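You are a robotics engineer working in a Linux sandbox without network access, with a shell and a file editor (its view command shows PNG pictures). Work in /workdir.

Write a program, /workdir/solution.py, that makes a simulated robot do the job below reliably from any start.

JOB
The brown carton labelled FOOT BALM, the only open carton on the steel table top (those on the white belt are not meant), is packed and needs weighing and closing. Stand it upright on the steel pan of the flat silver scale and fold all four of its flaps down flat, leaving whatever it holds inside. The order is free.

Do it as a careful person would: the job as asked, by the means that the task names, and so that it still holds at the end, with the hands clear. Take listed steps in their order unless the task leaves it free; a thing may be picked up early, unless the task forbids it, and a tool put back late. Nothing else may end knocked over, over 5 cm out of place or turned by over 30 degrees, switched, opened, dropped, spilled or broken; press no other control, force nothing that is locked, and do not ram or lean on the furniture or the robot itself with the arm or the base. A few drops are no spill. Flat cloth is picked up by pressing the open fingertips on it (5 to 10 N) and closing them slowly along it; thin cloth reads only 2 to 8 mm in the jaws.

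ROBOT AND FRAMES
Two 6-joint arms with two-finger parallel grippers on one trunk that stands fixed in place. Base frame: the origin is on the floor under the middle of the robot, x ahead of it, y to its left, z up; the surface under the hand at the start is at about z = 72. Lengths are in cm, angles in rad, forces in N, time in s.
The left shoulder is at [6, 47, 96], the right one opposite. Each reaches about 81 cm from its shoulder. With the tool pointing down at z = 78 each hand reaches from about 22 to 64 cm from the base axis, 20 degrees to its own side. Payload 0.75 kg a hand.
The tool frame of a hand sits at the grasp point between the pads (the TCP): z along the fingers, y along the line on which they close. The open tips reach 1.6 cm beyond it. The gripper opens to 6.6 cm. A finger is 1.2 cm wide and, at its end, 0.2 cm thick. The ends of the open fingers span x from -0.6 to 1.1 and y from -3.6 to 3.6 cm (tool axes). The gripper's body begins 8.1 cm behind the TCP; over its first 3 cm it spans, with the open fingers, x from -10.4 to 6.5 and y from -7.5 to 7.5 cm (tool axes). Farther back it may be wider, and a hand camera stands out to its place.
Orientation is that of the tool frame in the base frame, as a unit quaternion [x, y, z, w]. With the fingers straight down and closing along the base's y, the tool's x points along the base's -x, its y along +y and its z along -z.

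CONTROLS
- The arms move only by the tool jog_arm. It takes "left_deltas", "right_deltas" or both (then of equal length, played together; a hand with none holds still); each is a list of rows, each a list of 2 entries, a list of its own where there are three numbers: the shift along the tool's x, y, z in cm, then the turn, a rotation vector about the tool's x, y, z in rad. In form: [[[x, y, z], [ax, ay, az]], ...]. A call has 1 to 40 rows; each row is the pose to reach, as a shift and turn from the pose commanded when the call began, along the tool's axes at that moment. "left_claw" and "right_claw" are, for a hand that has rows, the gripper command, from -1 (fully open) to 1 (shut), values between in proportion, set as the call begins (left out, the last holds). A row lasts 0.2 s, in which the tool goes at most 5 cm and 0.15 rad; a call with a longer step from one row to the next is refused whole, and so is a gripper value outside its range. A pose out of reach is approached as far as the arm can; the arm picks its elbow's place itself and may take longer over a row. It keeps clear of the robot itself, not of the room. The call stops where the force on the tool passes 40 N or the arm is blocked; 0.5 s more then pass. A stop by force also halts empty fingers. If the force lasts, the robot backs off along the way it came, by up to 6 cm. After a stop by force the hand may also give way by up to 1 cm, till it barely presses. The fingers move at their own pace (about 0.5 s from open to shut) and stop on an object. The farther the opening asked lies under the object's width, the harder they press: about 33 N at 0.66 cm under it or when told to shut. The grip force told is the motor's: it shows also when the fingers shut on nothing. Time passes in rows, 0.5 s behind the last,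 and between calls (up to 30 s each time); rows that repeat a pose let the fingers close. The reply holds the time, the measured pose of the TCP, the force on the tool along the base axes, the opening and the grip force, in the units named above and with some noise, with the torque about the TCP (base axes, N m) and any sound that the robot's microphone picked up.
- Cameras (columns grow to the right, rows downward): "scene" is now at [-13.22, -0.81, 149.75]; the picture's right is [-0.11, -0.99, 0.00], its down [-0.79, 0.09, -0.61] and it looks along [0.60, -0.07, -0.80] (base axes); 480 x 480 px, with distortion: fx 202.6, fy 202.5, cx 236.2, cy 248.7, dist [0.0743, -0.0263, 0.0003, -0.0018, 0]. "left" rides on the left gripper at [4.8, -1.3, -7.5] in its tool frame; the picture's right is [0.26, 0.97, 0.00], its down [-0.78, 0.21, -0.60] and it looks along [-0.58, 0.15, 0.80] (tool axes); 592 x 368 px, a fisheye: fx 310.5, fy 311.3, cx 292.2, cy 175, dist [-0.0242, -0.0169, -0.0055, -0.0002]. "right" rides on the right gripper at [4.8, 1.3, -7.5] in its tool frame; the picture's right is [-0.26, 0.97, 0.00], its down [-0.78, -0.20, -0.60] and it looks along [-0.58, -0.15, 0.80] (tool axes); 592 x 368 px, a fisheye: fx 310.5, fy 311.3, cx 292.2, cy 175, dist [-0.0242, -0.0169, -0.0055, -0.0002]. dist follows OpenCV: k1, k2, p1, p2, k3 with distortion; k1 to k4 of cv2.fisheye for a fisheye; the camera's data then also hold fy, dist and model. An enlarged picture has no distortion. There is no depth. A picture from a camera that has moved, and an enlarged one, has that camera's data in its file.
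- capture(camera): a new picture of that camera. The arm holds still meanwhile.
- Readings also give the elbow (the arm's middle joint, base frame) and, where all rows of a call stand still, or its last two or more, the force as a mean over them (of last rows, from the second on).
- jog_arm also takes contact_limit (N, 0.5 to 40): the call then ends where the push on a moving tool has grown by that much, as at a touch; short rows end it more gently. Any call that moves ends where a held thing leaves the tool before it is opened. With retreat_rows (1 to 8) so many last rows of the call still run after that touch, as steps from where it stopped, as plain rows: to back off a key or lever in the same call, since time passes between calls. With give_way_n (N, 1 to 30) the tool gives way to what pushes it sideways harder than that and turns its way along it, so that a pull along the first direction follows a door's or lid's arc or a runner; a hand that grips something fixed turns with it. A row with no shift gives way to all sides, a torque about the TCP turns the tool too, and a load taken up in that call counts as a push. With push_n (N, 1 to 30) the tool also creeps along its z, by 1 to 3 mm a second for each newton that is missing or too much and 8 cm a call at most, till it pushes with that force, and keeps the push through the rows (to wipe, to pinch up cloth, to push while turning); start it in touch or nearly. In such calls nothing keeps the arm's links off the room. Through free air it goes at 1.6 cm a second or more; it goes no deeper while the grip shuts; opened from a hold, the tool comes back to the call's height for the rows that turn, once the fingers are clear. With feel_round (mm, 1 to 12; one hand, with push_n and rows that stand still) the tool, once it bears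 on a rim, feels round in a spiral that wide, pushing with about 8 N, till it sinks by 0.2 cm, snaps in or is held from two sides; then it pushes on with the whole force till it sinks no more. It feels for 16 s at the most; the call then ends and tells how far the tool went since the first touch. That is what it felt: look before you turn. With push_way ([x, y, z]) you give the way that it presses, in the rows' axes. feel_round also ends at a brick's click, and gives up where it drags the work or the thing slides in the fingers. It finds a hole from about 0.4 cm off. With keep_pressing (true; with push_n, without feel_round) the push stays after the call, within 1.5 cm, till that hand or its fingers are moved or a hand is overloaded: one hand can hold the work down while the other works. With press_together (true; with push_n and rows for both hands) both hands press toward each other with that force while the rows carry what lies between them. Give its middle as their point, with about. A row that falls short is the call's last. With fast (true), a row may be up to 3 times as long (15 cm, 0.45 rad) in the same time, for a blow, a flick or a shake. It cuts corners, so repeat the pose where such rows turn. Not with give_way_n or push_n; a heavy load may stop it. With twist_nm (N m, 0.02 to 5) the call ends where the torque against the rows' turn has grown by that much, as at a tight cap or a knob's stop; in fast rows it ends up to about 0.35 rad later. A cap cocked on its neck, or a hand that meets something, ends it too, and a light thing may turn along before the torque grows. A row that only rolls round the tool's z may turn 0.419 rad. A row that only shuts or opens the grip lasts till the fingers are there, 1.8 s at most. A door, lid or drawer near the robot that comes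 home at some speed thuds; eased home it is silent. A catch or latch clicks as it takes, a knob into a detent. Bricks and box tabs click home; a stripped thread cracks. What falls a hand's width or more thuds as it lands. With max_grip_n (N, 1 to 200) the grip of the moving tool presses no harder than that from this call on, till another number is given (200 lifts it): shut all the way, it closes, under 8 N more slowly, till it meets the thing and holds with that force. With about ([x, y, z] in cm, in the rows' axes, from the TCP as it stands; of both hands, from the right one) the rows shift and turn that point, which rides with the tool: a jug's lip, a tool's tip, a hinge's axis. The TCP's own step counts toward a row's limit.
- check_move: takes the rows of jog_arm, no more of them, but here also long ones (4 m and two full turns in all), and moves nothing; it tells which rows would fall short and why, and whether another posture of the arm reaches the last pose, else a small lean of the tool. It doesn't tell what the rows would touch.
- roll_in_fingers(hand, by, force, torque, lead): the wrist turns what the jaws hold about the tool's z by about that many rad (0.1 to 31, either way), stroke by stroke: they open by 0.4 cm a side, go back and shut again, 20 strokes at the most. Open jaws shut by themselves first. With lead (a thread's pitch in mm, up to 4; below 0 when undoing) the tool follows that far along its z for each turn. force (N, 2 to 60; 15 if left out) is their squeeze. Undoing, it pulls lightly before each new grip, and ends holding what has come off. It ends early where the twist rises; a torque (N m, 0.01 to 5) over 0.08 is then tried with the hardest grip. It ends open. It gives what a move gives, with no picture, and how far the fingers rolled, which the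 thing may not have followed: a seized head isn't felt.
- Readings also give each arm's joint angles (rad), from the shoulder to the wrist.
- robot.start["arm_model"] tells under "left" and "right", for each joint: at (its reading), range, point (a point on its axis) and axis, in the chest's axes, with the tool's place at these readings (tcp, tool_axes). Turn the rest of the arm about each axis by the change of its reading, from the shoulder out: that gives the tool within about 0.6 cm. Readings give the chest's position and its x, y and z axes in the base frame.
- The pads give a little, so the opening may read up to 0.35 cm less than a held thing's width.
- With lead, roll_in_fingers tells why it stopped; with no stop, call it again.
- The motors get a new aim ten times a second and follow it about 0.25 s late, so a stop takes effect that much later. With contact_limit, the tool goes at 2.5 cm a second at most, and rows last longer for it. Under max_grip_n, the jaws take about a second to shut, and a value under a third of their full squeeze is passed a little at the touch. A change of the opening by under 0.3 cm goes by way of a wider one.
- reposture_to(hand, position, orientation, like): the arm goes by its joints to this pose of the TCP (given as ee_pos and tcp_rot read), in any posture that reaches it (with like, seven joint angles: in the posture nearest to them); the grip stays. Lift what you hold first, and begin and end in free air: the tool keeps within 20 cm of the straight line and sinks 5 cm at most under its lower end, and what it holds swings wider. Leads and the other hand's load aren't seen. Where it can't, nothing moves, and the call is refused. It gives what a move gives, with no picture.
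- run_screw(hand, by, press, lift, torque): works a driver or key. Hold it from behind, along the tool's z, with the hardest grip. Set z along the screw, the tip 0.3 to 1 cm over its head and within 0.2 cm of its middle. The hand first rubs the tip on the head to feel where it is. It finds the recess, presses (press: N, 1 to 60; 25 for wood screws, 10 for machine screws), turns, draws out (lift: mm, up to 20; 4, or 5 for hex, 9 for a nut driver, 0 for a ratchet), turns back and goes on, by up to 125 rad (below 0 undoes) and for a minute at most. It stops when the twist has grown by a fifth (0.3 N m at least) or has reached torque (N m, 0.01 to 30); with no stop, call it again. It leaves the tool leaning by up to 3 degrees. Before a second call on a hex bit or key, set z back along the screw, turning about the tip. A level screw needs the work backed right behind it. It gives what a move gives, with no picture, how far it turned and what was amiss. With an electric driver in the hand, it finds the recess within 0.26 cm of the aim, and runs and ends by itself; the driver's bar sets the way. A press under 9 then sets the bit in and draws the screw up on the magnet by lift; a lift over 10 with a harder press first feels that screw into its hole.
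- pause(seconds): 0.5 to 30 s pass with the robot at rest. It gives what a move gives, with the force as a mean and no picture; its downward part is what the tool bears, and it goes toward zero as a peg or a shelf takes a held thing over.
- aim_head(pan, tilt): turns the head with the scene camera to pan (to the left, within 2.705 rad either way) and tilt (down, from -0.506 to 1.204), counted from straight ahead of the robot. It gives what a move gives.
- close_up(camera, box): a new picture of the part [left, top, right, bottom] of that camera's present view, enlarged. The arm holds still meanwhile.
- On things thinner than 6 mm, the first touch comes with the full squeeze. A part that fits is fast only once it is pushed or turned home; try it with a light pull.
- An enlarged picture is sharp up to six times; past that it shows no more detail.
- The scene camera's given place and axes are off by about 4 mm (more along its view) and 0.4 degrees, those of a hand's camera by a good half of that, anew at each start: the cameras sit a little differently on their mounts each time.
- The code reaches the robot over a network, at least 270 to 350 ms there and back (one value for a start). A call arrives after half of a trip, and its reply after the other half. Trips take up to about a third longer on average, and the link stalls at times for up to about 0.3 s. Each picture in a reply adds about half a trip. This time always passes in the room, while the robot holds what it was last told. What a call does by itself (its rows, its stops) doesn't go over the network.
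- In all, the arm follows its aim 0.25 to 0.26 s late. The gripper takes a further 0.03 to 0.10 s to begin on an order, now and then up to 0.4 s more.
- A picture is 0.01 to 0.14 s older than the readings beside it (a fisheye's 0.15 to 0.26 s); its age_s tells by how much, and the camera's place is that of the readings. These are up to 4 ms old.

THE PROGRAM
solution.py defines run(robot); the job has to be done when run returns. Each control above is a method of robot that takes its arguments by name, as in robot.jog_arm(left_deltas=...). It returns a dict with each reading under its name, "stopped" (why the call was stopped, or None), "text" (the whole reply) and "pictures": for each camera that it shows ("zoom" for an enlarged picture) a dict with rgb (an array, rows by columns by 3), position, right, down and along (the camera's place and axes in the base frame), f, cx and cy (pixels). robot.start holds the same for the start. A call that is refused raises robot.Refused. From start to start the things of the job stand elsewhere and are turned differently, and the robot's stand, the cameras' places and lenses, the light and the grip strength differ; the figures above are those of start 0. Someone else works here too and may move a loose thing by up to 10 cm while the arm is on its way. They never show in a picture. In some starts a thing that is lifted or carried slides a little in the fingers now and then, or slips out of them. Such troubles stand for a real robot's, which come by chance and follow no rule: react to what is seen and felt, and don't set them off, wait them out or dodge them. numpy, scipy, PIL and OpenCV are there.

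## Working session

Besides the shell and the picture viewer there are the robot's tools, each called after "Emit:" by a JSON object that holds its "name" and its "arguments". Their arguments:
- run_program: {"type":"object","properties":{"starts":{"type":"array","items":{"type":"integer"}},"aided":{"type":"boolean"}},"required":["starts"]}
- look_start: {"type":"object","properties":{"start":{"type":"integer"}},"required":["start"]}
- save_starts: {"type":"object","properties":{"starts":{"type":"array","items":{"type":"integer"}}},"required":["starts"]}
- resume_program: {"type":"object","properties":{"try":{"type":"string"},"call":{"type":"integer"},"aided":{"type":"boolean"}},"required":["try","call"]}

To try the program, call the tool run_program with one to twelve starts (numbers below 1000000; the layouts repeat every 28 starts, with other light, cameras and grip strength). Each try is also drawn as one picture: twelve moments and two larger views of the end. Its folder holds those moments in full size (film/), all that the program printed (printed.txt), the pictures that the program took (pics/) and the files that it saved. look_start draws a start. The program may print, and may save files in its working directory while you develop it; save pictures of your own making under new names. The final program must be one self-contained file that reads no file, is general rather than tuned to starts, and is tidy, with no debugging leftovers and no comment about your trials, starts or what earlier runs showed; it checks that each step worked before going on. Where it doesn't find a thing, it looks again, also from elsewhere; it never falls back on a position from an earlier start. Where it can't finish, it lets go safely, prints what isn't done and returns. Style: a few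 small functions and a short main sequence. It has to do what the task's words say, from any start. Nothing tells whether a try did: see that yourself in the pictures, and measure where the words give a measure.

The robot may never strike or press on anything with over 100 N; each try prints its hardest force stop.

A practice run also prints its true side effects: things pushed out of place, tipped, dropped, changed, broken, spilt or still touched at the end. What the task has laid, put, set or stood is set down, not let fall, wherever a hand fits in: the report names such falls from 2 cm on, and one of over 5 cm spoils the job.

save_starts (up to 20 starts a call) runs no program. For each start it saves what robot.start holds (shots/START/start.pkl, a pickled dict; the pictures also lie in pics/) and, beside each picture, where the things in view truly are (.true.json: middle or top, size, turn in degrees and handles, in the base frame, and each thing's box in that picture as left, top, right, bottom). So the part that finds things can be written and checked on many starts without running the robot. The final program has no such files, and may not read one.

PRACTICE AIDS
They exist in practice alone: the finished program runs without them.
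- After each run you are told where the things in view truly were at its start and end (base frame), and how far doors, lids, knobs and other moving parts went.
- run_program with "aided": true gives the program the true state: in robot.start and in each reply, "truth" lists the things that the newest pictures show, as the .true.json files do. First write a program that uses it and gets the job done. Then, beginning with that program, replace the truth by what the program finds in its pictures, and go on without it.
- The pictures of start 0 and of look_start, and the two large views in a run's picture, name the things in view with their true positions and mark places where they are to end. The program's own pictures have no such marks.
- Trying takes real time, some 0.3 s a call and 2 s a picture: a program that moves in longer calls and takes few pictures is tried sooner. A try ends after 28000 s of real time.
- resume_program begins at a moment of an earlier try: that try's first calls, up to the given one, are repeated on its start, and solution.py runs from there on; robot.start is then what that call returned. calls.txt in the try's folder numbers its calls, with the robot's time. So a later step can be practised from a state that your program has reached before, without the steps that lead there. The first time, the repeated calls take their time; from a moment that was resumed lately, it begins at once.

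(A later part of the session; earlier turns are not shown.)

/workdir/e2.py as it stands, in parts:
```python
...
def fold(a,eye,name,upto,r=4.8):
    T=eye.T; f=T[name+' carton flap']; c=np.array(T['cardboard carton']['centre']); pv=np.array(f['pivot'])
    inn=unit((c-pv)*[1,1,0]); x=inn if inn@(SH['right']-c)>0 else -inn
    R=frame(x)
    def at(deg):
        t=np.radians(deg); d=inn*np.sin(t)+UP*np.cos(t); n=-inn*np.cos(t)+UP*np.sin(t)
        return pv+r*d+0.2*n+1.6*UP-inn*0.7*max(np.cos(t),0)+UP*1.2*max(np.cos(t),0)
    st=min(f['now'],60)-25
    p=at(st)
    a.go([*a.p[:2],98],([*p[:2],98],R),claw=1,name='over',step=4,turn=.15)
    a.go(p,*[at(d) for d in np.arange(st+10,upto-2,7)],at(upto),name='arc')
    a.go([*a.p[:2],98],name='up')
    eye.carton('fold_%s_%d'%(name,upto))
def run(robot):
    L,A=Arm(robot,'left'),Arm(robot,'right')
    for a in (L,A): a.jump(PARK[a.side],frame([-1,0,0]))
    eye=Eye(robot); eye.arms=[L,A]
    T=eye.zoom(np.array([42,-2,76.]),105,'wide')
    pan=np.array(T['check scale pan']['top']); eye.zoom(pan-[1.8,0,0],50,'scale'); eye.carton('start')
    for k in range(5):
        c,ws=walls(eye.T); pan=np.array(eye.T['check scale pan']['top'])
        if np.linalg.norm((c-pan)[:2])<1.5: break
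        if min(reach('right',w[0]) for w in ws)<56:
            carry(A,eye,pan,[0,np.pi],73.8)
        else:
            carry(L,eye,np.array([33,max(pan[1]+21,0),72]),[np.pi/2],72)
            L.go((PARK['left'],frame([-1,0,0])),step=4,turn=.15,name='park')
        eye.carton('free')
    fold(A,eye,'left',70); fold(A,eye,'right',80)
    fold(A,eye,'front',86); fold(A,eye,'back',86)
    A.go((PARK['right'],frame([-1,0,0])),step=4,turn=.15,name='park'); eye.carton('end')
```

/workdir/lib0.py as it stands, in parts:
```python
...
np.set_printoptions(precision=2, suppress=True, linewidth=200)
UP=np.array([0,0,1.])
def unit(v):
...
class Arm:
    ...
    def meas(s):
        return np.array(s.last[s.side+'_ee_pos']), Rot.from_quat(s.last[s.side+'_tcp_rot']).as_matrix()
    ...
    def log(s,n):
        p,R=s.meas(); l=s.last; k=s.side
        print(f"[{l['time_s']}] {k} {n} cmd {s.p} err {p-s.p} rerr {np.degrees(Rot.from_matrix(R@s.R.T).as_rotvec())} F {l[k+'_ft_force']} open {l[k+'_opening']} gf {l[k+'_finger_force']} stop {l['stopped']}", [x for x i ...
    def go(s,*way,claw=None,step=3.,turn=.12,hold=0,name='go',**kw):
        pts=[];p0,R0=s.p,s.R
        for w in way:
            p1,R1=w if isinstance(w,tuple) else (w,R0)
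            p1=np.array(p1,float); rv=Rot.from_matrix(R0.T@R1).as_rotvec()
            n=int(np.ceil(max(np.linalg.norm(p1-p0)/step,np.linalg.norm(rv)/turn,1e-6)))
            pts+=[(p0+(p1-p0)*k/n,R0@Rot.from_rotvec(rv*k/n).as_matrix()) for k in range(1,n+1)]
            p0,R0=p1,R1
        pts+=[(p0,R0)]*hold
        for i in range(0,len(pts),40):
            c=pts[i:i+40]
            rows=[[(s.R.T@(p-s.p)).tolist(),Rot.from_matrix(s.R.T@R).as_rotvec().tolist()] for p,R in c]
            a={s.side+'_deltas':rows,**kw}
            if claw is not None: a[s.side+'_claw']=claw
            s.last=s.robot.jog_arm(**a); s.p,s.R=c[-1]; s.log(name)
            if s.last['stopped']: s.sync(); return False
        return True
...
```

```bash
cd /workdir && for s in 0 1 3 4 5 6; do echo == $s; grep -E "TRUTH (start|over|shut|lifted|carry|set|free)|MOVED|deep|lift2| set " runs/005_start$s/printed.txt | sed 's/ pan .*//; s/rerr//; s/stop None \[\]//; s/TRUTH //' | cut -c1-130; done | head -120
```

```text
== 0
start [42.2, 19.6, 77.7] yaw 159.0 tilt 0 foot [72.0, 83.3] [0.0, -7.0, -10.0, -4.0]
over [42.2, 19.6, 77.7] yaw 159.0 tilt 0 foot [72.0, 83.3] [0.0, -7.0, -10.0, -4.0]
[15.6] left deep cmd [44.7 26.1 82.2] err [0.2  0.18 0.65]  [-0.15 -0.2   0.17] F [-5.9, 3.4, -0.5] open 5.28 gf 0.0 stop stopped 
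shut [42.4, 19.9, 77.7] yaw 160.0 tilt 0 foot [72.0, 83.4] [-0.0, -7.0, -4.3, -3.6]
[21.0] left lift2 cmd [44.9  26.28 88.71] err [-0.52  0.25 -1.8 ]  [1.11 2.24 0.11] F [-1.7, -1.1, -13.9] open 0.21 gf 33.0 
lifted [41.8, 20.6, 81.2] yaw 160.0 tilt 4 foot [74.7, 87.7] [-0.0, -7.0, -7.3, -3.6]
carry [33.9, 20.5, 82.1] yaw 159.0 tilt 4 foot [75.6, 88.5] [-0.0, -7.0, -7.4, -3.6]
carry [33.7, 14.0, 82.2] yaw 166.0 tilt 4 foot [75.9, 88.5] [-0.0, -7.0, -7.4, -3.6]
carry [33.5, 7.5, 81.1] yaw 173.0 tilt 4 foot [74.7, 87.5] [-0.0, -7.0, -7.5, -3.6]
carry [33.2, 0.9, 81.2] yaw -180.0 tilt 4 foot [74.7, 87.6] [-0.0, -7.0, -7.5, -3.6]
[34.7] left set cmd [33.    6.96 82.64] err [ 0.19 -0.02  0.73]  [-0.23 -0.8  -0.34] F [1.8, -4.1, 5.5] open 0.21 gf 32.9 
set [33.4, 0.2, 78.0] yaw 180.0 tilt 2 foot [72.0, 84.1] [0.0, -7.0, -5.1, -3.6]
free [33.5, 0.3, 77.7] yaw 180.0 tilt 0 foot [72.0, 83.3] [-0.9, -6.1, -5.0, -3.6]
over [33.5, 0.3, 77.7] yaw 180.0 tilt 0 foot [72.0, 83.3] [-0.9, -6.1, -5.0, -3.6]
[51.7] right deep cmd [33.5 -6.7 82.2] err [-0.06 -0.05  0.5 ]  [0.   0.46 0.  ] F [-1.2, -1.3, 0.5] open 5.28 gf 0.1 stop stopped
shut [33.5, 0.2, 77.7] yaw -180.0 tilt 0 foot [72.0, 83.3] [-0.9, -6.1, -5.0, -2.7]
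[57.5] right lift2 cmd [33.44 -6.75 88.78] err [-0.37 -0.52 -2.04]  [-2.41  1.49  0.01] F [-2.0, -0.8, -12.8] open 0.21 gf 32.7 
lifted [32.9, -0.7, 81.3] yaw -179.0 tilt 4 foot [74.9, 87.6] [-0.9, -6.1, -5.0, -4.7]
carry [33.5, -0.6, 81.6] yaw -179.0 tilt 4 foot [75.4, 87.8] [-0.9, -6.1, -5.0, -4.9]
carry [36.1, -9.5, 79.2] yaw -150.0 tilt 8 foot [72.5, 85.8] [-0.6, -6.4, -4.7, -8.4]
carry [37.7, -17.8, 79.5] yaw -120.0 tilt 0 foot [73.8, 85.3] [-0.6, -6.4, -4.7, -1.4]
carry [39.6, -26.8, 79.5] yaw -90.0 tilt 0 foot [73.8, 85.3] [-0.6, -6.4, -4.7, -1.7]
[70.8] right set cmd [ 46.8  -27.    84.22] err [0.55 0.24 2.59]  [ 0.97 -1.46 -0.65] F [-7.0, -2.8, 0.1] open 0.17 gf 32.9 stop s
set [40.1, -26.8, 79.9] yaw -90.0 tilt 3 foot [73.8, 85.9] [-0.7, -6.4, -4.7, 4.3]
free [40.4, -26.8, 79.5] yaw -90.0 tilt 0 foot [73.8, 85.1] [-0.7, -6.4, -4.7, 1.1]
== 1
start [47.4, 16.4, 77.7] yaw 51.0 tilt 0 foot [72.0, 83.3] [0.0, -7.0, -10.0, -4.0]
over [47.4, 16.4, 77.7] yaw 51.0 tilt 0 foot [72.0, 83.3] [0.0, -7.0, -10.0, -4.0]
[15.0] left deep cmd [42.  20.7 82.2] err [0.15 0.03 0.76]  [-0.11 -0.31  0.07] F [-0.3, 0.7, 0.3] open 5.3 gf 0.1 stop stopped in
shut [47.7, 16.3, 77.7] yaw 52.0 tilt 0 foot [72.0, 83.4] [-0.0, -7.0, -10.3, -5.3]
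[20.5] left lift2 cmd [42.15 20.73 88.92] err [-0.58  0.45 -1.93]  [ 1.52  2.13 -0.05] F [0.3, -0.9, -13.0] open 0.21 gf 33.3 
lifted [46.9, 16.9, 81.4] yaw 52.0 tilt 3 foot [75.4, 87.4] [-0.0, -7.0, -10.3, -5.3]
carry [33.9, 16.7, 82.5] yaw 52.0 tilt 2 foot [76.5, 88.5] [-0.0, -7.0, -10.3, -5.3]
carry [33.7, 11.3, 82.4] yaw 35.0 tilt 1 foot [76.6, 88.2] [-0.0, -7.0, -10.3, -5.3]
carry [33.4, 5.7, 81.5] yaw 18.0 tilt 1 foot [75.6, 87.3] [-0.0, -7.0, -10.2, -5.3]
carry [33.3, 0.1, 81.3] yaw 1.0 tilt 2 foot [75.3, 87.3] [-0.0, -7.0, -10.2, -5.3]
[34.1] left set cmd [33.    6.9  82.67] err [0.21 0.11 0.49]  [ 0.23 -0.23  0.34] F [2.6, -1.8, 4.3] open 0.21 gf 33.2 
set [33.4, -0.3, 77.8] yaw 1.0 tilt 1 foot [72.0, 83.6] [-0.0, -7.0, -10.2, -5.3]
free [33.4, -0.3, 77.7] yaw 1.0 tilt 0 foot [72.0, 83.3] [0.0, -7.0, -10.2, -5.3]
over [33.4, -0.3, 77.7] yaw 1.0 tilt 0 foot [72.0, 83.3] [0.0, -7.0, -10.2, -5.3]
[50.8] right deep cmd [33.5 -7.2 82.2] err [ 0.06 -0.1   0.68]  [ 0.11  0.46 -0.26] F [-1.8, -1.4, 0.3] open 5.3 gf 0.0 stop stopp
shut [33.8, -0.1, 77.7] yaw -3.0 tilt 0 foot [72.0, 83.4] [0.0, -7.0, -8.8, -5.4]
[56.3] right lift2 cmd [33.56 -7.3  89.18] err [-0.28 -0.52 -2.22]  [-2.53  1.59  0.13] F [-0.8, -0.8, -12.6] open 0.21 gf 33.3 
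lifted [33.3, -0.7, 81.6] yaw -2.0 tilt 2 foot [75.4, 87.7] [0.0, -7.0, -8.0, -5.4]
carry [33.7, -0.6, 81.9] yaw -2.0 tilt 2 foot [75.9, 87.9] [0.0, -7.0, -8.0, -5.4]
carry [37.6, -7.1, 81.9] yaw 27.0 tilt 1 foot [76.2, 87.7] [0.0, -7.0, -8.1, -5.4]
carry [41.2, -13.8, 83.4] yaw 57.0 tilt 4 foot [77.1, 89.8] [0.0, -7.0, -8.2, -5.4]
carry [44.6, -20.9, 81.4] yaw 87.0 tilt 5 foot [74.7, 88.1] [0.0, -7.0, -8.2, -5.4]
[68.5] right set cmd [ 51.7 -22.   84.4] err [-0.2  -0.01  1.47]  [-0.    0.49  0.08] F [-16.5, -8.3, -5.2] open 0.21 gf 32.5 stop
set [44.6, -20.9, 80.6] yaw 87.0 tilt 4 foot [74.0, 87.1] [0.0, -7.0, -7.7, -5.4]
free [44.7, -20.6, 79.5] yaw 87.0 tilt 0 foot [73.8, 85.1] [1.0, -8.3, -8.2, -5.1]
== 3
start [31.0, 9.7, 77.7] yaw 175.0 tilt 0 foot [72.0, 83.3] [0.0, -7.0, -10.0, -4.0]
over [31.0, 9.7, 77.7] yaw 175.0 tilt 0 foot [72.0, 83.3] [0.0, -7.0, -10.0, -4.0]
[17.8] right deep cmd [30.4  2.8 82.2] err [ 0.05 -0.07  0.6 ]  [ 0.11 -0.12 -0.19] F [4.6, 9.1, 1.1] open 5.3 gf 0.1 stop stopped
shut [31.2, 9.6, 77.7] yaw 173.0 tilt 0 foot [72.0, 83.4] [-0.0, -7.0, -10.0, -2.7]
[23.6] right lift2 cmd [30.45  2.73 89.5 ] err [-0.16 -0.57 -2.61]  [-3.27  1.29  0.23] F [-1.0, -1.5, -13.5] open 0.2 gf 32.9 
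lifted [30.9, 9.0, 81.5] yaw 173.0 tilt 2 foot [75.4, 87.6] [-0.0, -7.0, -10.0, -1.7]
carry [34.0, 9.6, 84.5] yaw 173.0 tilt 1 foot [78.7, 90.2] [-0.0, -7.0, -10.0, -1.8]
carry [35.7, -1.4, 79.7] yaw 144.0 tilt 3 foot [73.5, 85.9] [-0.0, -7.0, -10.0, -1.7]
carry [37.4, -11.8, 81.7] yaw 115.0 tilt 4 foot [75.5, 87.9] [-0.0, -7.0, -10.0, -1.7]
carry [38.8, -22.2, 81.4] yaw 87.0 tilt 5 foot [75.0, 87.9] [-0.0, -7.0, -10.0, -1.7]
[37.4] right set cmd [ 32.87 -22.    84.33] err [0.08 0.31 0.9 ]  [0.65 0.   0.16] F [1.7, 2.0, 6.5] open 0.2 gf 33.3 
set [39.5, -22.1, 79.8] yaw 86.0 tilt 2 foot [73.8, 85.8] [-0.0, -7.0, -10.0, 0.2]
free [39.4, -22.1, 79.5] yaw 86.0 tilt 0 foot [73.8, 85.1] [-0.0, -7.0, -9.2, -0.6]
== 4
start [39.6, -0.8, 77.7] yaw -3.0 tilt 0 foot [72.0, 83.3] [0.0, -7.0, -10.0, -4.0]
over [39.6, -0.8, 77.7] yaw -3.0 tilt 0 foot [72.0, 83.3] [0.0, -7.0, -10.0, -4.0]
[16.3] right deep cmd [39.2 -7.7 82.2] err [-0.04 -0.33  0.66]  [-0.33  0.47 -0.  ] F [-5.4, -5.9, -1.0] open 5.3 gf 0.1 stop stop
shut [39.7, -1.0, 77.7] yaw -4.0 tilt 0 foot [72.0, 83.3] [0.0, -7.0, -7.1, -4.0]
[22.4] right lift2 cmd [39.16 -8.03 89.21] err [-0.41 -0.53 -2.34]  [-2.02  1.66  0.11] F [-2.2, -2.3, -12.8] open 0.21 gf 32.9 
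lifted [39.0, -1.8, 81.3] yaw -4.0 tilt 3 foot [75.0, 87.6] [0.0, -7.0, -7.9, -4.0]
carry [39.1, -1.6, 81.5] yaw -4.0 tilt 3 foot [75.3, 87.8] [0.0, -7.0, -8.0, -4.0]
carry [41.0, -8.1, 82.1] yaw -32.0 tilt 2 foot [76.1, 88.2] [0.0, -7.0, -8.0, -4.0]
carry [42.7, -15.0, 81.6] yaw -61.0 tilt 3 foot [75.6, 87.6] [0.0, -7.0, -8.1, -4.0]
carry [44.2, -22.0, 81.4] yaw -90.0 tilt 3 foot [75.3, 87.5] [0.0, -7.0, -8.1, -4.0]
[36.8] right set cmd [ 37.89 -22.    84.39] err [0.16 0.19 0.57]  [ 0.89 -0.57  0.16] F [3.1, 3.7, 5.5] open 0.21 gf 33.0 
set [44.9, -21.8, 79.7] yaw -91.0 tilt 1 foot [73.8, 85.5] [0.0, -7.0, -7.2, -4.0]
free [44.9, -21.7, 79.5] yaw -91.0 tilt 0 foot [73.8, 85.1] [-0.2, -6.8, -7.1, -4.0]
== 5
start [37.8, -0.7, 77.7] yaw -105.0 tilt 0 foot [72.0, 83.3] [0.0, -7.0, -10.0, -4.0]
over [37.8, -0.7, 77.7] yaw -105.0 tilt 0 foot [72.0, 83.3] [0.0, -7.0, -10.0, -4.0]
[16.7] right deep cmd [31.1  1.1 82.2] err [-0.26  0.    0.59]  [-0.23  0.11 -0.08] F [0.3, 3.5, 0.8] open 5.3 gf 0.1 stop stopped
shut [37.5, -0.5, 77.8] yaw -104.0 tilt 1 foot [72.0, 83.6] [-0.0, -7.0, -2.6, -3.6]
[22.6] right lift2 cmd [30.84  1.1  89.08] err [-0.2  -0.48 -2.14]  [-2.35  1.38  0.07] F [-0.6, -2.4, -10.9] open 0.2 gf 32.8 
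lifted [36.7, -1.1, 81.6] yaw -105.0 tilt 2 foot [75.5, 87.7] [-0.0, -7.0, -3.4, -3.6]
carry [34.0, -0.8, 81.8] yaw -105.0 tilt 2 foot [75.8, 87.8] [-0.0, -7.0, -3.4, -3.6]
carry [34.0, -9.3, 82.0] yaw -100.0 tilt 2 foot [76.1, 88.0] [-0.0, -7.0, -3.4, -3.6]
carry [34.1, -18.2, 82.2] yaw -95.0 tilt 1 foot [76.3, 88.0] [-0.0, -7.0, -3.4, -3.6]
carry [34.4, -26.9, 81.7] yaw -89.0 tilt 1 foot [75.9, 87.6] [-0.0, -7.0, -3.4, -3.6]
[37.1] right set cmd [ 27.86 -27.    84.37] err [0.11 0.24 0.61]  [ 0.89 -0.24  0.  ] F [1.5, 2.1, 6.1] open 0.23 gf 33.2 
set [34.8, -26.6, 79.7] yaw -90.0 tilt 2 foot [73.8, 85.7] [-0.0, -7.0, -3.4, -3.6]
free [34.8, -26.5, 79.5] yaw -89.0 tilt 0 foot [73.8, 85.1] [-0.4, -6.5, -3.4, -3.6]
== 6
start [30.0, 15.6, 77.7] yaw 119.0 tilt 0 foot [72.0, 83.3] [0.0, -7.0, -10.0, -4.0]
over [30.0, 15.6, 77.7] yaw 119.0 tilt 0 foot [72.0, 83.3] [0.0, -7.0, -10.0, -4.0]
[16.5] left deep cmd [23.9 12.2 82.2] err [-0.16 -0.11  0.45]  [-0.24  0.27 -0.22] F [0.9, -0.5, 1.4] open 5.3 gf 0.1 stop stopped
shut [30.0, 16.1, 77.7] yaw 122.0 tilt 0 foot [72.0, 83.4] [-0.0, -7.0, -10.1, -3.1]
[22.2] left lift2 cmd [23.74 12.09 88.14] err [-0.25  0.47 -1.36]  [ 1.8  0.8 -0.1] F [1.2, -1.7, -11.5] open 0.21 gf 32.8 
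lifted [29.2, 16.6, 81.4] yaw 124.0 tilt 4 foot [75.0, 87.8] [-0.0, -7.0, -10.1, -7.0]
carry [33.3, 16.3, 82.5] yaw 124.0 tilt 4 foot [76.3, 88.7] [-0.0, -7.0, -10.1, -7.1]
carry [33.2, 11.1, 81.3] yaw 85.0 tilt 5 foot [74.7, 87.9] [-0.0, -7.0, -10.1, -7.1]
carry [32.7, 6.1, 80.9] yaw 45.0 tilt 6 foot [74.1, 87.7] [0.0, -7.0, -10.1, -7.1]
carry [32.5, 1.2, 81.3] yaw 5.0 tilt 6 foot [74.6, 88.1] [0.0, -7.0, -10.1, -7.1]
[38.5] left set cmd [33.    6.98 82.4 ] err [ 0.11 -0.08  0.8 ]  [-0.34 -0.34  0.  ] F [1.7, -2.1, 8.2] open 0.21 gf 33.1 
set [32.9, 0.5, 78.2] yaw 5.0 tilt 3 foot [72.0, 84.4] [0.0, -7.0, -10.1, -6.1]
free [32.7, 0.5, 77.7] yaw 5.0 tilt 0 foot [72.0, 83.3] [-0.9, -6.1, -10.1, -4.8]
over [32.7, 0.5, 77.7] yaw 5.0 tilt 0 foot [72.0, 83.3] [-0.9, -6.1, -10.1, -4.8]
[54.5] right deep cmd [33.3 -6.4 82.2] err [-0.13 -0.14  0.51]  [-0.25  0.56 -0.15] F [-1.0, -0.4, -0.7] open 5.3 gf 0.0 stop stop
shut [32.7, 1.1, 77.7] yaw 4.0 tilt 1 foot [72.0, 83.5] [-0.9, -6.1, -10.0, -4.8]
[60.3] right lift2 cmd [33.17 -6.54 88.78] err [-0.31 -0.5  -2.03]  [-2.36  1.51  0.12] F [-0.1, 0.4, -13.0] open 0.23 gf 33.1 
lifted [32.2, 0.7, 81.7] yaw 4.0 tilt 1 foot [75.8, 87.7] [-0.9, -6.1, -8.7, -4.8]
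carry [33.8, 1.1, 82.9] yaw 4.0 tilt 1 foot [77.1, 88.8] [-0.9, -6.1, -8.7, -4.8]
carry [35.8, -5.9, 81.2] yaw 33.0 tilt 2 foot [75.1, 87.3] [-0.9, -6.1, -8.7, -4.8]
carry [37.7, -13.1, 81.7] yaw 61.0 tilt 3 foot [75.4, 88.0] [-0.9, -6.1, -8.7, -4.8]
carry [39.4, -20.5, 81.7] yaw 90.0 tilt 5 foot [75.2, 88.2] [-0.9, -6.1, -8.7, -4.8]
[74.5] right set cmd [ 46.73 -22.    84.25] err [0.2  0.31 0.91]  [ 0.89 -0.41  0.16] F [-0.1, 1.1, 7.2] open 0.21 gf 32.2 
set [39.8, -20.2, 80.0] yaw 89.0 tilt 4 foot [73.8, 86.3] [-0.9, -6.1, -4.5, -4.7]
free [39.8, -19.9, 79.5] yaw 89.0 tilt 0 foot [73.8, 85.1] [-0.0, -7.1, -3.6, -4.7]
```

```bash
cd /workdir && python3 - <<'E'
s=open('lib0.py').read()
s=s.replace("UP=np.array","import pickle,builtins\nLOG=open('log.txt','w',buffering=1)\ndef print(*a): builtins.print(*a,file=LOG)\nREC=[]\nUP=np.array",1)
s=s.replace("s.last=s.robot.jog_arm(**a); s.p,s.R=c[-1]; s.log(name)","before=s.last; start=(s.p,s.R); s.last=s.robot.jog_arm(**a); s.p,s.R=c[-1]; s.log(name)\n            REC.append(dict(side=s.side,name=name,path=[start]+c,before={k:v for k,v in before.items() if k not in('pictures','truth')},after={k:v for k,v in s.last.items() if k not in('pictures','truth')})); pickle.dump((s.robot.start['arm_model'],REC),open('rec.pkl','wb'))")
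open('lib0.py','w').write(s)
s=open('e2.py').read()
s=s.replace("""    a.go([*a.p[:2],98],name='up')
    eye""","""    if name in('left','right'):
        goal=pv[2]+1.5
        for k in range(5):
            d=a.meas()[0][2]-goal
            if d<.08: break
            a.go(a.p-UP*(d*.7 if d>.4 else d),step=.3,name='creep')
    else:
        a.go(a.p-UP*1.5,step=.3,name='press',contact_limit=7)
    a.go([*a.p[:2],98],name='up')
    eye""")
s=s.replace("fold(A,eye,'left',70); fold(A,eye,'right',80)","fold(A,eye,'left',78); fold(A,eye,'right',78)").replace("fold(A,eye,'front',86); fold(A,eye,'back',86)","fold(A,eye,'front',78); fold(A,eye,'back',78)")
open('e2.py','w').write(s)
E
cat lib0.py e2.py > solution.py
```

```text
(no output)
```

Emit:
{"name": "run_program", "arguments": {"starts": [7,8,9,10,11,12], "aided": true}}

```text
start 7: the program ran to its end; ended at 128 s after 82 calls; force stops 0; side effects: none; picture: runs/006_start7/film.png
truly, at the start (base frame, cm): cardboard carton middle [36.0, 17.1, 77.7], turned 156.0 degrees; check scale pan top [39.8, -17.0, 73.8], turned -90.0 degrees; left carton flap middle [44.6, 13.4, 86.5], turned to 0.0 degrees (shut 90.0, open 0.0); right carton flap middle [27.1, 21.0, 86.5], turned to -7.0 degrees (shut 90.0, open 0.0); front carton flap middle [39.0, 24.0, 86.8], turned to -10.0 degrees (shut 90.0, open 0.0); back carton flap middle [33.1, 10.5, 86.8], turned to -4.0 degrees (shut 90.0, open 0.0); check scale middle [38.0, -17.0, 72.9], turned -90.0 degrees; foot balm tube middle [35.9, 13.8, 73.6], turned 66.0 degrees; foot balm tube middle [36.1, 20.4, 73.6], turned -114.0 degrees; tube cap middle [28.6, 16.9, 74.5], turned 66.0 degrees; tube cap middle [43.4, 17.3, 74.5], turned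 -114.0 degrees; check scale tare button middle [28.1, -24.1, 73.9], slid to -0.0 (shut 0.0, open 0.2); tube cap middle [56.2, -17.6, 74.0], turned -89.0 degrees; body cream tube middle [62.4, -11.0, 73.0], turned -87.0 degrees; body cream tube middle [64.1, -17.5, 73.0], turned -89.0 degrees; taped carton middle [70.0, 5.0, 77.8], turned -95.0 degrees
truly, at the end (base frame, cm): cardboard carton middle [39.6, -15.9, 79.5], turned 90.0 degrees; check scale pan top [39.8, -17.0, 73.8], turned -90.0 degrees; left carton flap middle [39.6, -21.9, 84.7], turned to 95.1 degrees (shut 90.0, open 0.0); right carton flap middle [39.6, -9.9, 84.7], turned to 93.7 degrees (shut 90.0, open 0.0); front carton flap middle [43.2, -15.9, 85.3], turned to 90.4 degrees (shut 90.0, open 0.0); back carton flap middle [36.0, -15.9, 85.8], turned to 81.7 degrees (shut 90.0, open 0.0); rubber stamp middle [42.0, -58.0, 75.9], turned -85.0 degrees; lot card middle [28.5, -61.0, 72.1], turned -90.0 degrees; check scale tare button middle [28.1, -24.1, 73.9], slid to -0.0 (shut 0.0, open 0.2); tube cap middle [42.4, -22.6, 76.3], turned 180.0 degrees; carton belt button middle [58.0, -49.5, 79.1], slid to -0.0 (shut 0.0, open 0.4); tray belt button middle [58.0, -55.5, 79.1], slid to -0.0 (shut 0.0, open 0.4); foot balm tube middle [36.4, -17.1, 75.4], turned 0.0 degrees; ink pad middle [41.0, -69.5, 72.8], turned -90.0 degrees; tube belt button middle [58.0, -61.5, 79.1], slid to -0.0 (shut 0.0, open 0.4); check scale middle [38.0, -17.0, 72.9], turned -90.0 degrees
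truly, parts that move: left carton flap turns from 90 (shut) to 0 (open) degrees: 0 at the start, -0.1 to 95.5 on the way, 95.1 at the end; right carton flap turns from 90 (shut) to 0 (open) degrees: -7 at the start, -7.6 to 93.8 on the way, 93.7 at the end; front carton flap turns from 90 (shut) to 0 (open) degrees: -10 at the start, -10 to 90.5 on the way, 90.4 at the end; back carton flap turns from 90 (shut) to 0 (open) degrees: -4 at the start, -4 to 81.7 on the way, 81.7 at the end; check scale tare button slides from 0 (shut) to 2 (open) mm: -0 at the start, -0 to -0 on the way, -0 at the end; carton belt button slides from 0 (shut) to 4 (open) mm: -0 at the start, -0 to -0 on the way, -0 at the end; tray belt button slides from 0 (shut) to 4 (open) mm: -0 at the start, -0 to -0 on the way, -0 at the end; tube belt button slides from 0 (shut) to 4 (open) mm: -0 at the start, -0 to -0 on the way, -0 at the end

start 8: the program ran to its end; ended at 92 s after 57 calls; force stops 0; side effects: none; picture: runs/006_start8/film.png
truly, at the start (base frame, cm): cardboard carton middle [39.7, 0.1, 77.7], turned -75.0 degrees; check scale pan top [39.8, -27.0, 73.8], turned -90.0 degrees; left carton flap middle [37.2, 9.1, 86.5], turned to 0.0 degrees (shut 90.0, open 0.0); right carton flap middle [42.3, -9.3, 86.5], turned to -7.0 degrees (shut 90.0, open 0.0); front carton flap middle [32.4, -1.9, 86.8], turned to -10.0 degrees (shut 90.0, open 0.0); back carton flap middle [46.6, 2.0, 86.8], turned to -4.0 degrees (shut 90.0, open 0.0); tube cap middle [44.5, -5.5, 74.5], turned -165.0 degrees; foot balm tube middle [37.0, -1.9, 73.6], turned 15.0 degrees; tube cap middle [34.9, 5.7, 74.5], turned 15.0 degrees; check scale middle [38.0, -27.0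, 72.9], turned -90.0 degrees; foot balm tube middle [42.4, 2.1, 73.6], turned -165.0 degrees; check scale tare button middle [28.1, -34.1, 73.9], slid to -0.0 (shut 0.0, open 0.2); tube cap middle [56.2, -27.6, 74.0], turned -89.0 degrees; body cream tube middle [62.4, -21.0, 73.0], turned -87.0 degrees; body cream tube middle [64.1, -27.5, 73.0], turned -89.0 degrees; taped carton middle [70.0, -5.0, 77.8], turned -95.0 degrees
truly, at the end (base frame, cm): cardboard carton middle [39.8, -26.8, 79.5], turned -89.0 degrees; check scale pan top [39.8, -27.0, 73.8], turned -90.0 degrees; left carton flap middle [39.7, -20.8, 84.6], turned to 95.4 degrees (shut 90.0, open 0.0); right carton flap middle [39.9, -32.9, 84.6], turned to 95.3 degrees (shut 90.0, open 0.0); front carton flap middle [36.2, -26.9, 85.9], turned to 80.3 degrees (shut 90.0, open 0.0); back carton flap middle [43.4, -26.8, 85.5], turned to 86.7 degrees (shut 90.0, open 0.0); check scale tare button middle [28.1, -34.1, 73.9], slid to -0.0 (shut 0.0, open 0.2); tube cap middle [42.9, -33.5, 76.3], turned -179.0 degrees; foot balm tube middle [36.8, -28.1, 75.4], turned 1.0 degrees; foot balm tube middle [42.8, -25.6, 75.4], turned -179.0 degrees; check scale middle [38.0, -27.0, 72.9], turned -90.0 degrees; tube cap middle [48.8, 57.9, 75.5], turned 90.0 degrees; tube cap middle [36.6, -20.2, 76.3], turned 1.0 degrees; rubber stamp middle [42.0, -68.0, 75.9], turned -85.0 degrees; carton belt button middle [58.0, -59.5, 79.1], slid to -0.0 (shut 0.0, open 0.4); lot card middle [28.5, -71.0, 72.1], turned -90.0 degrees
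truly, parts that move: left carton flap turns from 90 (shut) to 0 (open) degrees: 0 at the start, -0.3 to 95.8 on the way, 95.4 at the end; right carton flap turns from 90 (shut) to 0 (open) degrees: -7 at the start, -7 to 95.5 on the way, 95.3 at the end; front carton flap turns from 90 (shut) to 0 (open) degrees: -10 at the start, -10 to 80.3 on the way, 80.3 at the end; back carton flap turns from 90 (shut) to 0 (open) degrees: -4 at the start, -4.2 to 86.7 on the way, 86.7 at the end; check scale tare button slides from 0 (shut) to 2 (open) mm: -0 at the start, -0 to -0 on the way, -0 at the end; carton belt button slides from 0 (shut) to 4 (open) mm: -0 at the start, -0 to -0 on the way, -0 at the end; tray belt button slides from 0 (shut) to 4 (open) mm: -0 at the start, -0 to -0 on the way, -0 at the end

start 9: the program ran to its end; ended at 90 s after 57 calls; force stops 0; side effects: none; picture: runs/006_start9/film.png
truly, at the start (base frame, cm): cardboard carton middle [35.1, -4.0, 77.7], turned -159.0 degrees; check scale pan top [39.8, -27.0, 73.8], turned -90.0 degrees; left carton flap middle [43.8, -0.7, 86.5], turned to 0.0 degrees (shut 90.0, open 0.0); right carton flap middle [26.0, -7.5, 86.5], turned to -7.0 degrees (shut 90.0, open 0.0); front carton flap middle [32.4, 3.0, 86.8], turned to -10.0 degrees (shut 90.0, open 0.0); back carton flap middle [37.6, -10.7, 86.8], turned to -4.0 degrees (shut 90.0, open 0.0); tube cap middle [40.3, 1.3, 74.5], turned -69.0 degrees; foot balm tube middle [32.9, -1.5, 73.6], turned -69.0 degrees; foot balm tube middle [37.3, -6.5, 73.6], turned 111.0 degrees; tube cap middle [29.9, -9.3, 74.5], turned 111.0 degrees; check scale middle [38.0, -27.0, 72.9], turned -90.0 degrees; check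 scale tare button middle [28.1, -34.1, 73.9], slid to -0.0 (shut 0.0, open 0.2); tube cap middle [56.2, -27.6, 74.0], turned -89.0 degrees; taped carton middle [70.0, -5.0, 77.8], turned -95.0 degrees
truly, at the end (base frame, cm): cardboard carton middle [40.1, -26.7, 79.5], turned -92.0 degrees; left carton flap middle [40.3, -20.7, 84.7], turned to 94.4 degrees (shut 90.0, open 0.0); right carton flap middle [39.9, -32.7, 84.6], turned to 96.1 degrees (shut 90.0, open 0.0); front carton flap middle [36.5, -26.6, 85.7], turned to 82.3 degrees (shut 90.0, open 0.0); back carton flap middle [43.7, -26.8, 85.3], turned to 89.1 degrees (shut 90.0, open 0.0); check scale tare button middle [28.1, -34.1, 73.9], slid to -0.0 (shut 0.0, open 0.2); tube cap middle [43.0, -33.5, 76.3], turned 179.0 degrees; foot balm tube middle [37.0, -27.8, 75.4], turned -2.0 degrees; foot balm tube middle [43.2, -25.6, 75.4], turned 179.0 degrees; check scale middle [38.0, -27.0, 72.9], turned -90.0 degrees; tube cap middle [37.2, -19.9, 76.3], turned -2.0 degrees; tube cap middle [48.8, 57.9, 75.5], turned 90.0 degrees; rubber stamp middle [42.0, -68.0, 75.9], turned -85.0 degrees; carton belt button middle [58.0, -59.5, 79.1], slid to -0.0 (shut 0.0, open 0.4); lot card middle [28.5, -71.0, 72.1], turned -90.0 degrees; hand cream tube middle [56.8, 57.9, 75.3], turned 90.0 degrees
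truly, parts that move: left carton flap turns from 90 (shut) to 0 (open) degrees: 0 at the start, -0.3 to 94.8 on the way, 94.4 at the end; right carton flap turns from 90 (shut) to 0 (open) degrees: -7 at the start, -7 to 96.3 on the way, 96.1 at the end; front carton flap turns from 90 (shut) to 0 (open) degrees: -10 at the start, -10 to 82.4 on the way, 82.3 at the end; back carton flap turns from 90 (shut) to 0 (open) degrees: -4 at the start, -4 to 89.1 on the way, 89.1 at the end; check scale tare button slides from 0 (shut) to 2 (open) mm: -0 at the start, -0 to -0 on the way, -0 at the end; carton belt button slides from 0 (shut) to 4 (open) mm: -0 at the start, -0 to -0 on the way, -0 at the end

start 10: the program ran to its end; ended at 167 s after 105 calls; force stops 0; side effects: none; picture: runs/006_start10/film.png
truly, at the start (base frame, cm): cardboard carton middle [41.1, 19.7, 77.7], turned -46.0 degrees; check scale pan top [44.8, -17.0, 73.8], turned -90.0 degrees; left carton flap middle [34.6, 26.4, 86.5], turned to 0.0 degrees (shut 90.0, open 0.0); right carton flap middle [47.9, 12.7, 86.5], turned to -7.0 degrees (shut 90.0, open 0.0); front carton flap middle [35.7, 14.4, 86.8], turned to -10.0 degrees (shut 90.0, open 0.0); back carton flap middle [46.2, 24.7, 86.8], turned to -4.0 degrees (shut 90.0, open 0.0); foot balm tube middle [39.7, 16.7, 73.6], turned 44.0 degrees; tube cap middle [48.0, 17.1, 74.5], turned -136.0 degrees; check scale middle [43.0, -17.0, 72.9], turned -90.0 degrees; foot balm tube middle [42.5, 22.7, 73.6], turned -136.0 degrees; check scale tare button middle [33.1, -24.1, 73.9], slid to -0.0 (shut 0.0, open 0.2); tube cap middle [61.2, -17.6, 74.0], turned -89.0 degrees; body cream tube middle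 [67.4, -11.0, 73.0], turned -87.0 degrees; tube cap middle [53.8, 67.9, 75.5], turned 90.0 degrees
truly, at the end (base frame, cm): cardboard carton middle [45.3, -17.1, 79.5], turned 90.0 degrees; left carton flap middle [45.3, -23.2, 84.6], turned to 96.5 degrees (shut 90.0, open 0.0); right carton flap middle [45.3, -11.1, 84.6], turned to 95.9 degrees (shut 90.0, open 0.0); front carton flap middle [48.9, -17.1, 85.3], turned to 90.4 degrees (shut 90.0, open 0.0); back carton flap middle [41.6, -17.2, 85.9], turned to 79.2 degrees (shut 90.0, open 0.0); lot card middle [33.5, -61.0, 72.1], turned -90.0 degrees; check scale tare button middle [33.1, -24.1, 73.9], slid to -0.0 (shut 0.0, open 0.2); rubber stamp middle [47.0, -58.0, 75.9], turned -85.0 degrees; foot balm tube middle [41.8, -18.4, 75.4], turned 0.0 degrees; ink pad middle [46.0, -69.5, 72.8], turned -90.0 degrees
truly, parts that move: left carton flap turns from 90 (shut) to 0 (open) degrees: 0 at the start, 0 to 96.9 on the way, 96.5 at the end; right carton flap turns from 90 (shut) to 0 (open) degrees: -7 at the start, -8.6 to 96.1 on the way, 95.9 at the end; front carton flap turns from 90 (shut) to 0 (open) degrees: -10 at the start, -10.4 to 90.6 on the way, 90.4 at the end; back carton flap turns from 90 (shut) to 0 (open) degrees: -4 at the start, -4.7 to 79.2 on the way, 79.2 at the end; check scale tare button slides from 0 (shut) to 2 (open) mm: -0 at the start, -0 to -0 on the way, -0 at the end; carton belt button slides from 0 (shut) to 4 (open) mm: -0 at the start, -0 to -0 on the way, -0 at the end; tray belt button slides from 0 (shut) to 4 (open) mm: -0 at the start, -0 to -0 on the way, -0 at the end

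start 11: the program ran to its end; ended at 98 s after 58 calls; force stops 0; side effects: none; picture: runs/006_start11/film.png
truly, at the start (base frame, cm): cardboard carton middle [30.5, 7.2, 77.7], turned -23.0 degrees; check scale pan top [39.8, -22.0, 73.8], turned -90.0 degrees; left carton flap middle [21.9, 10.9, 86.5], turned to -0.0 degrees (shut 90.0, open 0.0); right carton flap middle [39.5, 3.3, 86.5], turned to -7.0 degrees (shut 90.0, open 0.0); front carton flap middle [27.5, 0.3, 86.8], turned to -10.0 degrees (shut 90.0, open 0.0); back carton flap middle [33.3, 13.8, 86.8], turned to -4.0 degrees (shut 90.0, open 0.0); foot balm tube middle [30.4, 3.9, 73.6], turned 67.0 degrees; tube cap middle [23.1, 7.0, 74.5], turned 67.0 degrees; foot balm tube middle [30.6, 10.5, 73.6], turned -113.0 degrees; tube cap middle [37.9, 7.4, 74.5], turned -113.0 degrees; check scale middle [38.0, -22.0, 72.9], turned -90.0 degrees; check scale tare button middle [28.1, -29.1, 73.9], slid to -0.0 (shut 0.0, open 0.2)
truly, at the end (base frame, cm): cardboard carton middle [39.7, -21.9, 79.5], turned -93.0 degrees; check scale pan top [39.8, -22.0, 73.8], turned -90.0 degrees; left carton flap middle [39.9, -15.9, 84.8], turned to 93.0 degrees (shut 90.0, open 0.0); right carton flap middle [39.4, -27.9, 84.7], turned to 94.8 degrees (shut 90.0, open 0.0); front carton flap middle [36.0, -21.7, 85.8], turned to 81.1 degrees (shut 90.0, open 0.0); back carton flap middle [43.3, -22.1, 85.5], turned to 85.8 degrees (shut 90.0, open 0.0); check scale tare button middle [28.1, -29.1, 73.9], slid to -0.0 (shut 0.0, open 0.2); tube cap middle [42.6, -28.6, 76.3], turned 178.0 degrees; rubber stamp middle [42.0, -63.0, 75.9], turned -85.0 degrees; foot balm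 tube middle [36.6, -22.9, 75.4], turned -3.0 degrees; lot card middle [28.5, -66.0, 72.1], turned -90.0 degrees; carton belt button middle [58.0, -54.5, 79.1], slid to -0.0 (shut 0.0, open 0.4); foot balm tube middle [42.9, -20.7, 75.4], turned 178.0 degrees; check scale middle [38.0, -22.0, 72.9], turned -90.0 degrees; tube cap middle [48.8, 62.9, 75.5], turned 90.0 degrees; tube cap middle [37.0, -15.0, 76.3], turned -3.0 degrees
truly, parts that move: left carton flap turns from 90 (shut) to 0 (open) degrees: -0 at the start, -0 to 93.4 on the way, 93 at the end; right carton flap turns from 90 (shut) to 0 (open) degrees: -7 at the start, -7 to 95 on the way, 94.8 at the end; front carton flap turns from 90 (shut) to 0 (open) degrees: -10 at the start, -10 to 81.2 on the way, 81.1 at the end; back carton flap turns from 90 (shut) to 0 (open) degrees: -4 at the start, -4.1 to 85.8 on the way, 85.8 at the end; check scale tare button slides from 0 (shut) to 2 (open) mm: -0 at the start, -0 to -0 on the way, -0 at the end; carton belt button slides from 0 (shut) to 4 (open) mm: -0 at the start, -0 to -0 on the way, -0 at the end; tray belt button slides from 0 (shut) to 4 (open) mm: -0 at the start, -0 to -0 on the way, -0 at the end

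start 12: the program ran to its end; ended at 136 s after 82 calls; force stops 0; side effects: none; picture: runs/006_start12/film.png
truly, at the start (base frame, cm): cardboard carton middle [48.1, 5.0, 77.7], turned -49.0 degrees; check scale pan top [39.8, -22.0, 73.8], turned -90.0 degrees; left carton flap middle [42.0, 12.1, 86.5], turned to 0.0 degrees (shut 90.0, open 0.0); right carton flap middle [54.5, -2.4, 86.5], turned to -7.0 degrees (shut 90.0, open 0.0); front carton flap middle [42.4, 0.1, 86.8], turned to -10.0 degrees (shut 90.0, open 0.0); back carton flap middle [53.5, 9.7, 86.8], turned to -4.0 degrees (shut 90.0, open 0.0); foot balm tube middle [46.5, 2.1, 73.6], turned 41.0 degrees; foot balm tube middle [49.7, 7.9, 73.6], turned -139.0 degrees; tube cap middle [54.8, 1.9, 74.5], turned -139.0 degrees; check scale middle [38.0, -22.0, 72.9], turned -90.0 degrees; check scale tare button middle [28.1, -29.1, 73.9], slid to -0.0 (shut 0.0, open 0.2); taped carton middle [70.0, 0.0, 77.8], turned -95.0 degrees; tube cap middle [56.2, -22.6, 74.0], turned -89.0 degrees
truly, at the end (base frame, cm): cardboard carton middle [39.8, -21.6, 79.5], turned 91.0 degrees; check scale pan top [39.8, -22.0, 73.8], turned -90.0 degrees; left carton flap middle [39.9, -27.6, 84.6], turned to 96.3 degrees (shut 90.0, open 0.0); right carton flap middle [39.7, -15.6, 84.9], turned to 90.0 degrees (shut 90.0, open 0.0); front carton flap middle [43.4, -21.5, 85.3], turned to 90.4 degrees (shut 90.0, open 0.0); back carton flap middle [36.1, -21.7, 85.9], turned to 80.2 degrees (shut 90.0, open 0.0); check scale tare button middle [28.1, -29.1, 73.9], slid to -0.0 (shut 0.0, open 0.2); rubber stamp middle [42.0, -63.0, 75.9], turned -85.0 degrees; foot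 balm tube middle [36.8, -22.8, 75.4], turned 1.0 degrees; lot card middle [28.5, -66.0, 72.1], turned -90.0 degrees; check scale middle [38.0, -22.0, 72.9], turned -90.0 degrees; foot balm tube middle [43.0, -20.3, 75.4], turned -179.0 degrees; carton belt button middle [58.0, -54.5, 79.1], slid to -0.0 (shut 0.0, open 0.4); tube cap middle [48.8, 62.9, 75.5], turned 90.0 degrees; tray belt button middle [58.0, -60.5, 79.1], slid to -0.0 (shut 0.0, open 0.4)
truly, parts that move: left carton flap turns from 90 (shut) to 0 (open) degrees: 0 at the start, -1.2 to 96.7 on the way, 96.3 at the end; right carton flap turns from 90 (shut) to 0 (open) degrees: -7 at the start, -7 to 90.2 on the way, 90 at the end; front carton flap turns from 90 (shut) to 0 (open) degrees: -10 at the start, -11.1 to 90.5 on the way, 90.4 at the end; back carton flap turns from 90 (shut) to 0 (open) degrees: -4 at the start, -4.1 to 80.2 on the way, 80.2 at the end; check scale tare button slides from 0 (shut) to 2 (open) mm: -0 at the start, -0 to -0 on the way, -0 at the end; carton belt button slides from 0 (shut) to 4 (open) mm: -0 at the start, -0 to -0 on the way, -0 at the end; tray belt button slides from 0 (shut) to 4 (open) mm: -0 at the start, -0 to -0 on the way, -0 at the end
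```

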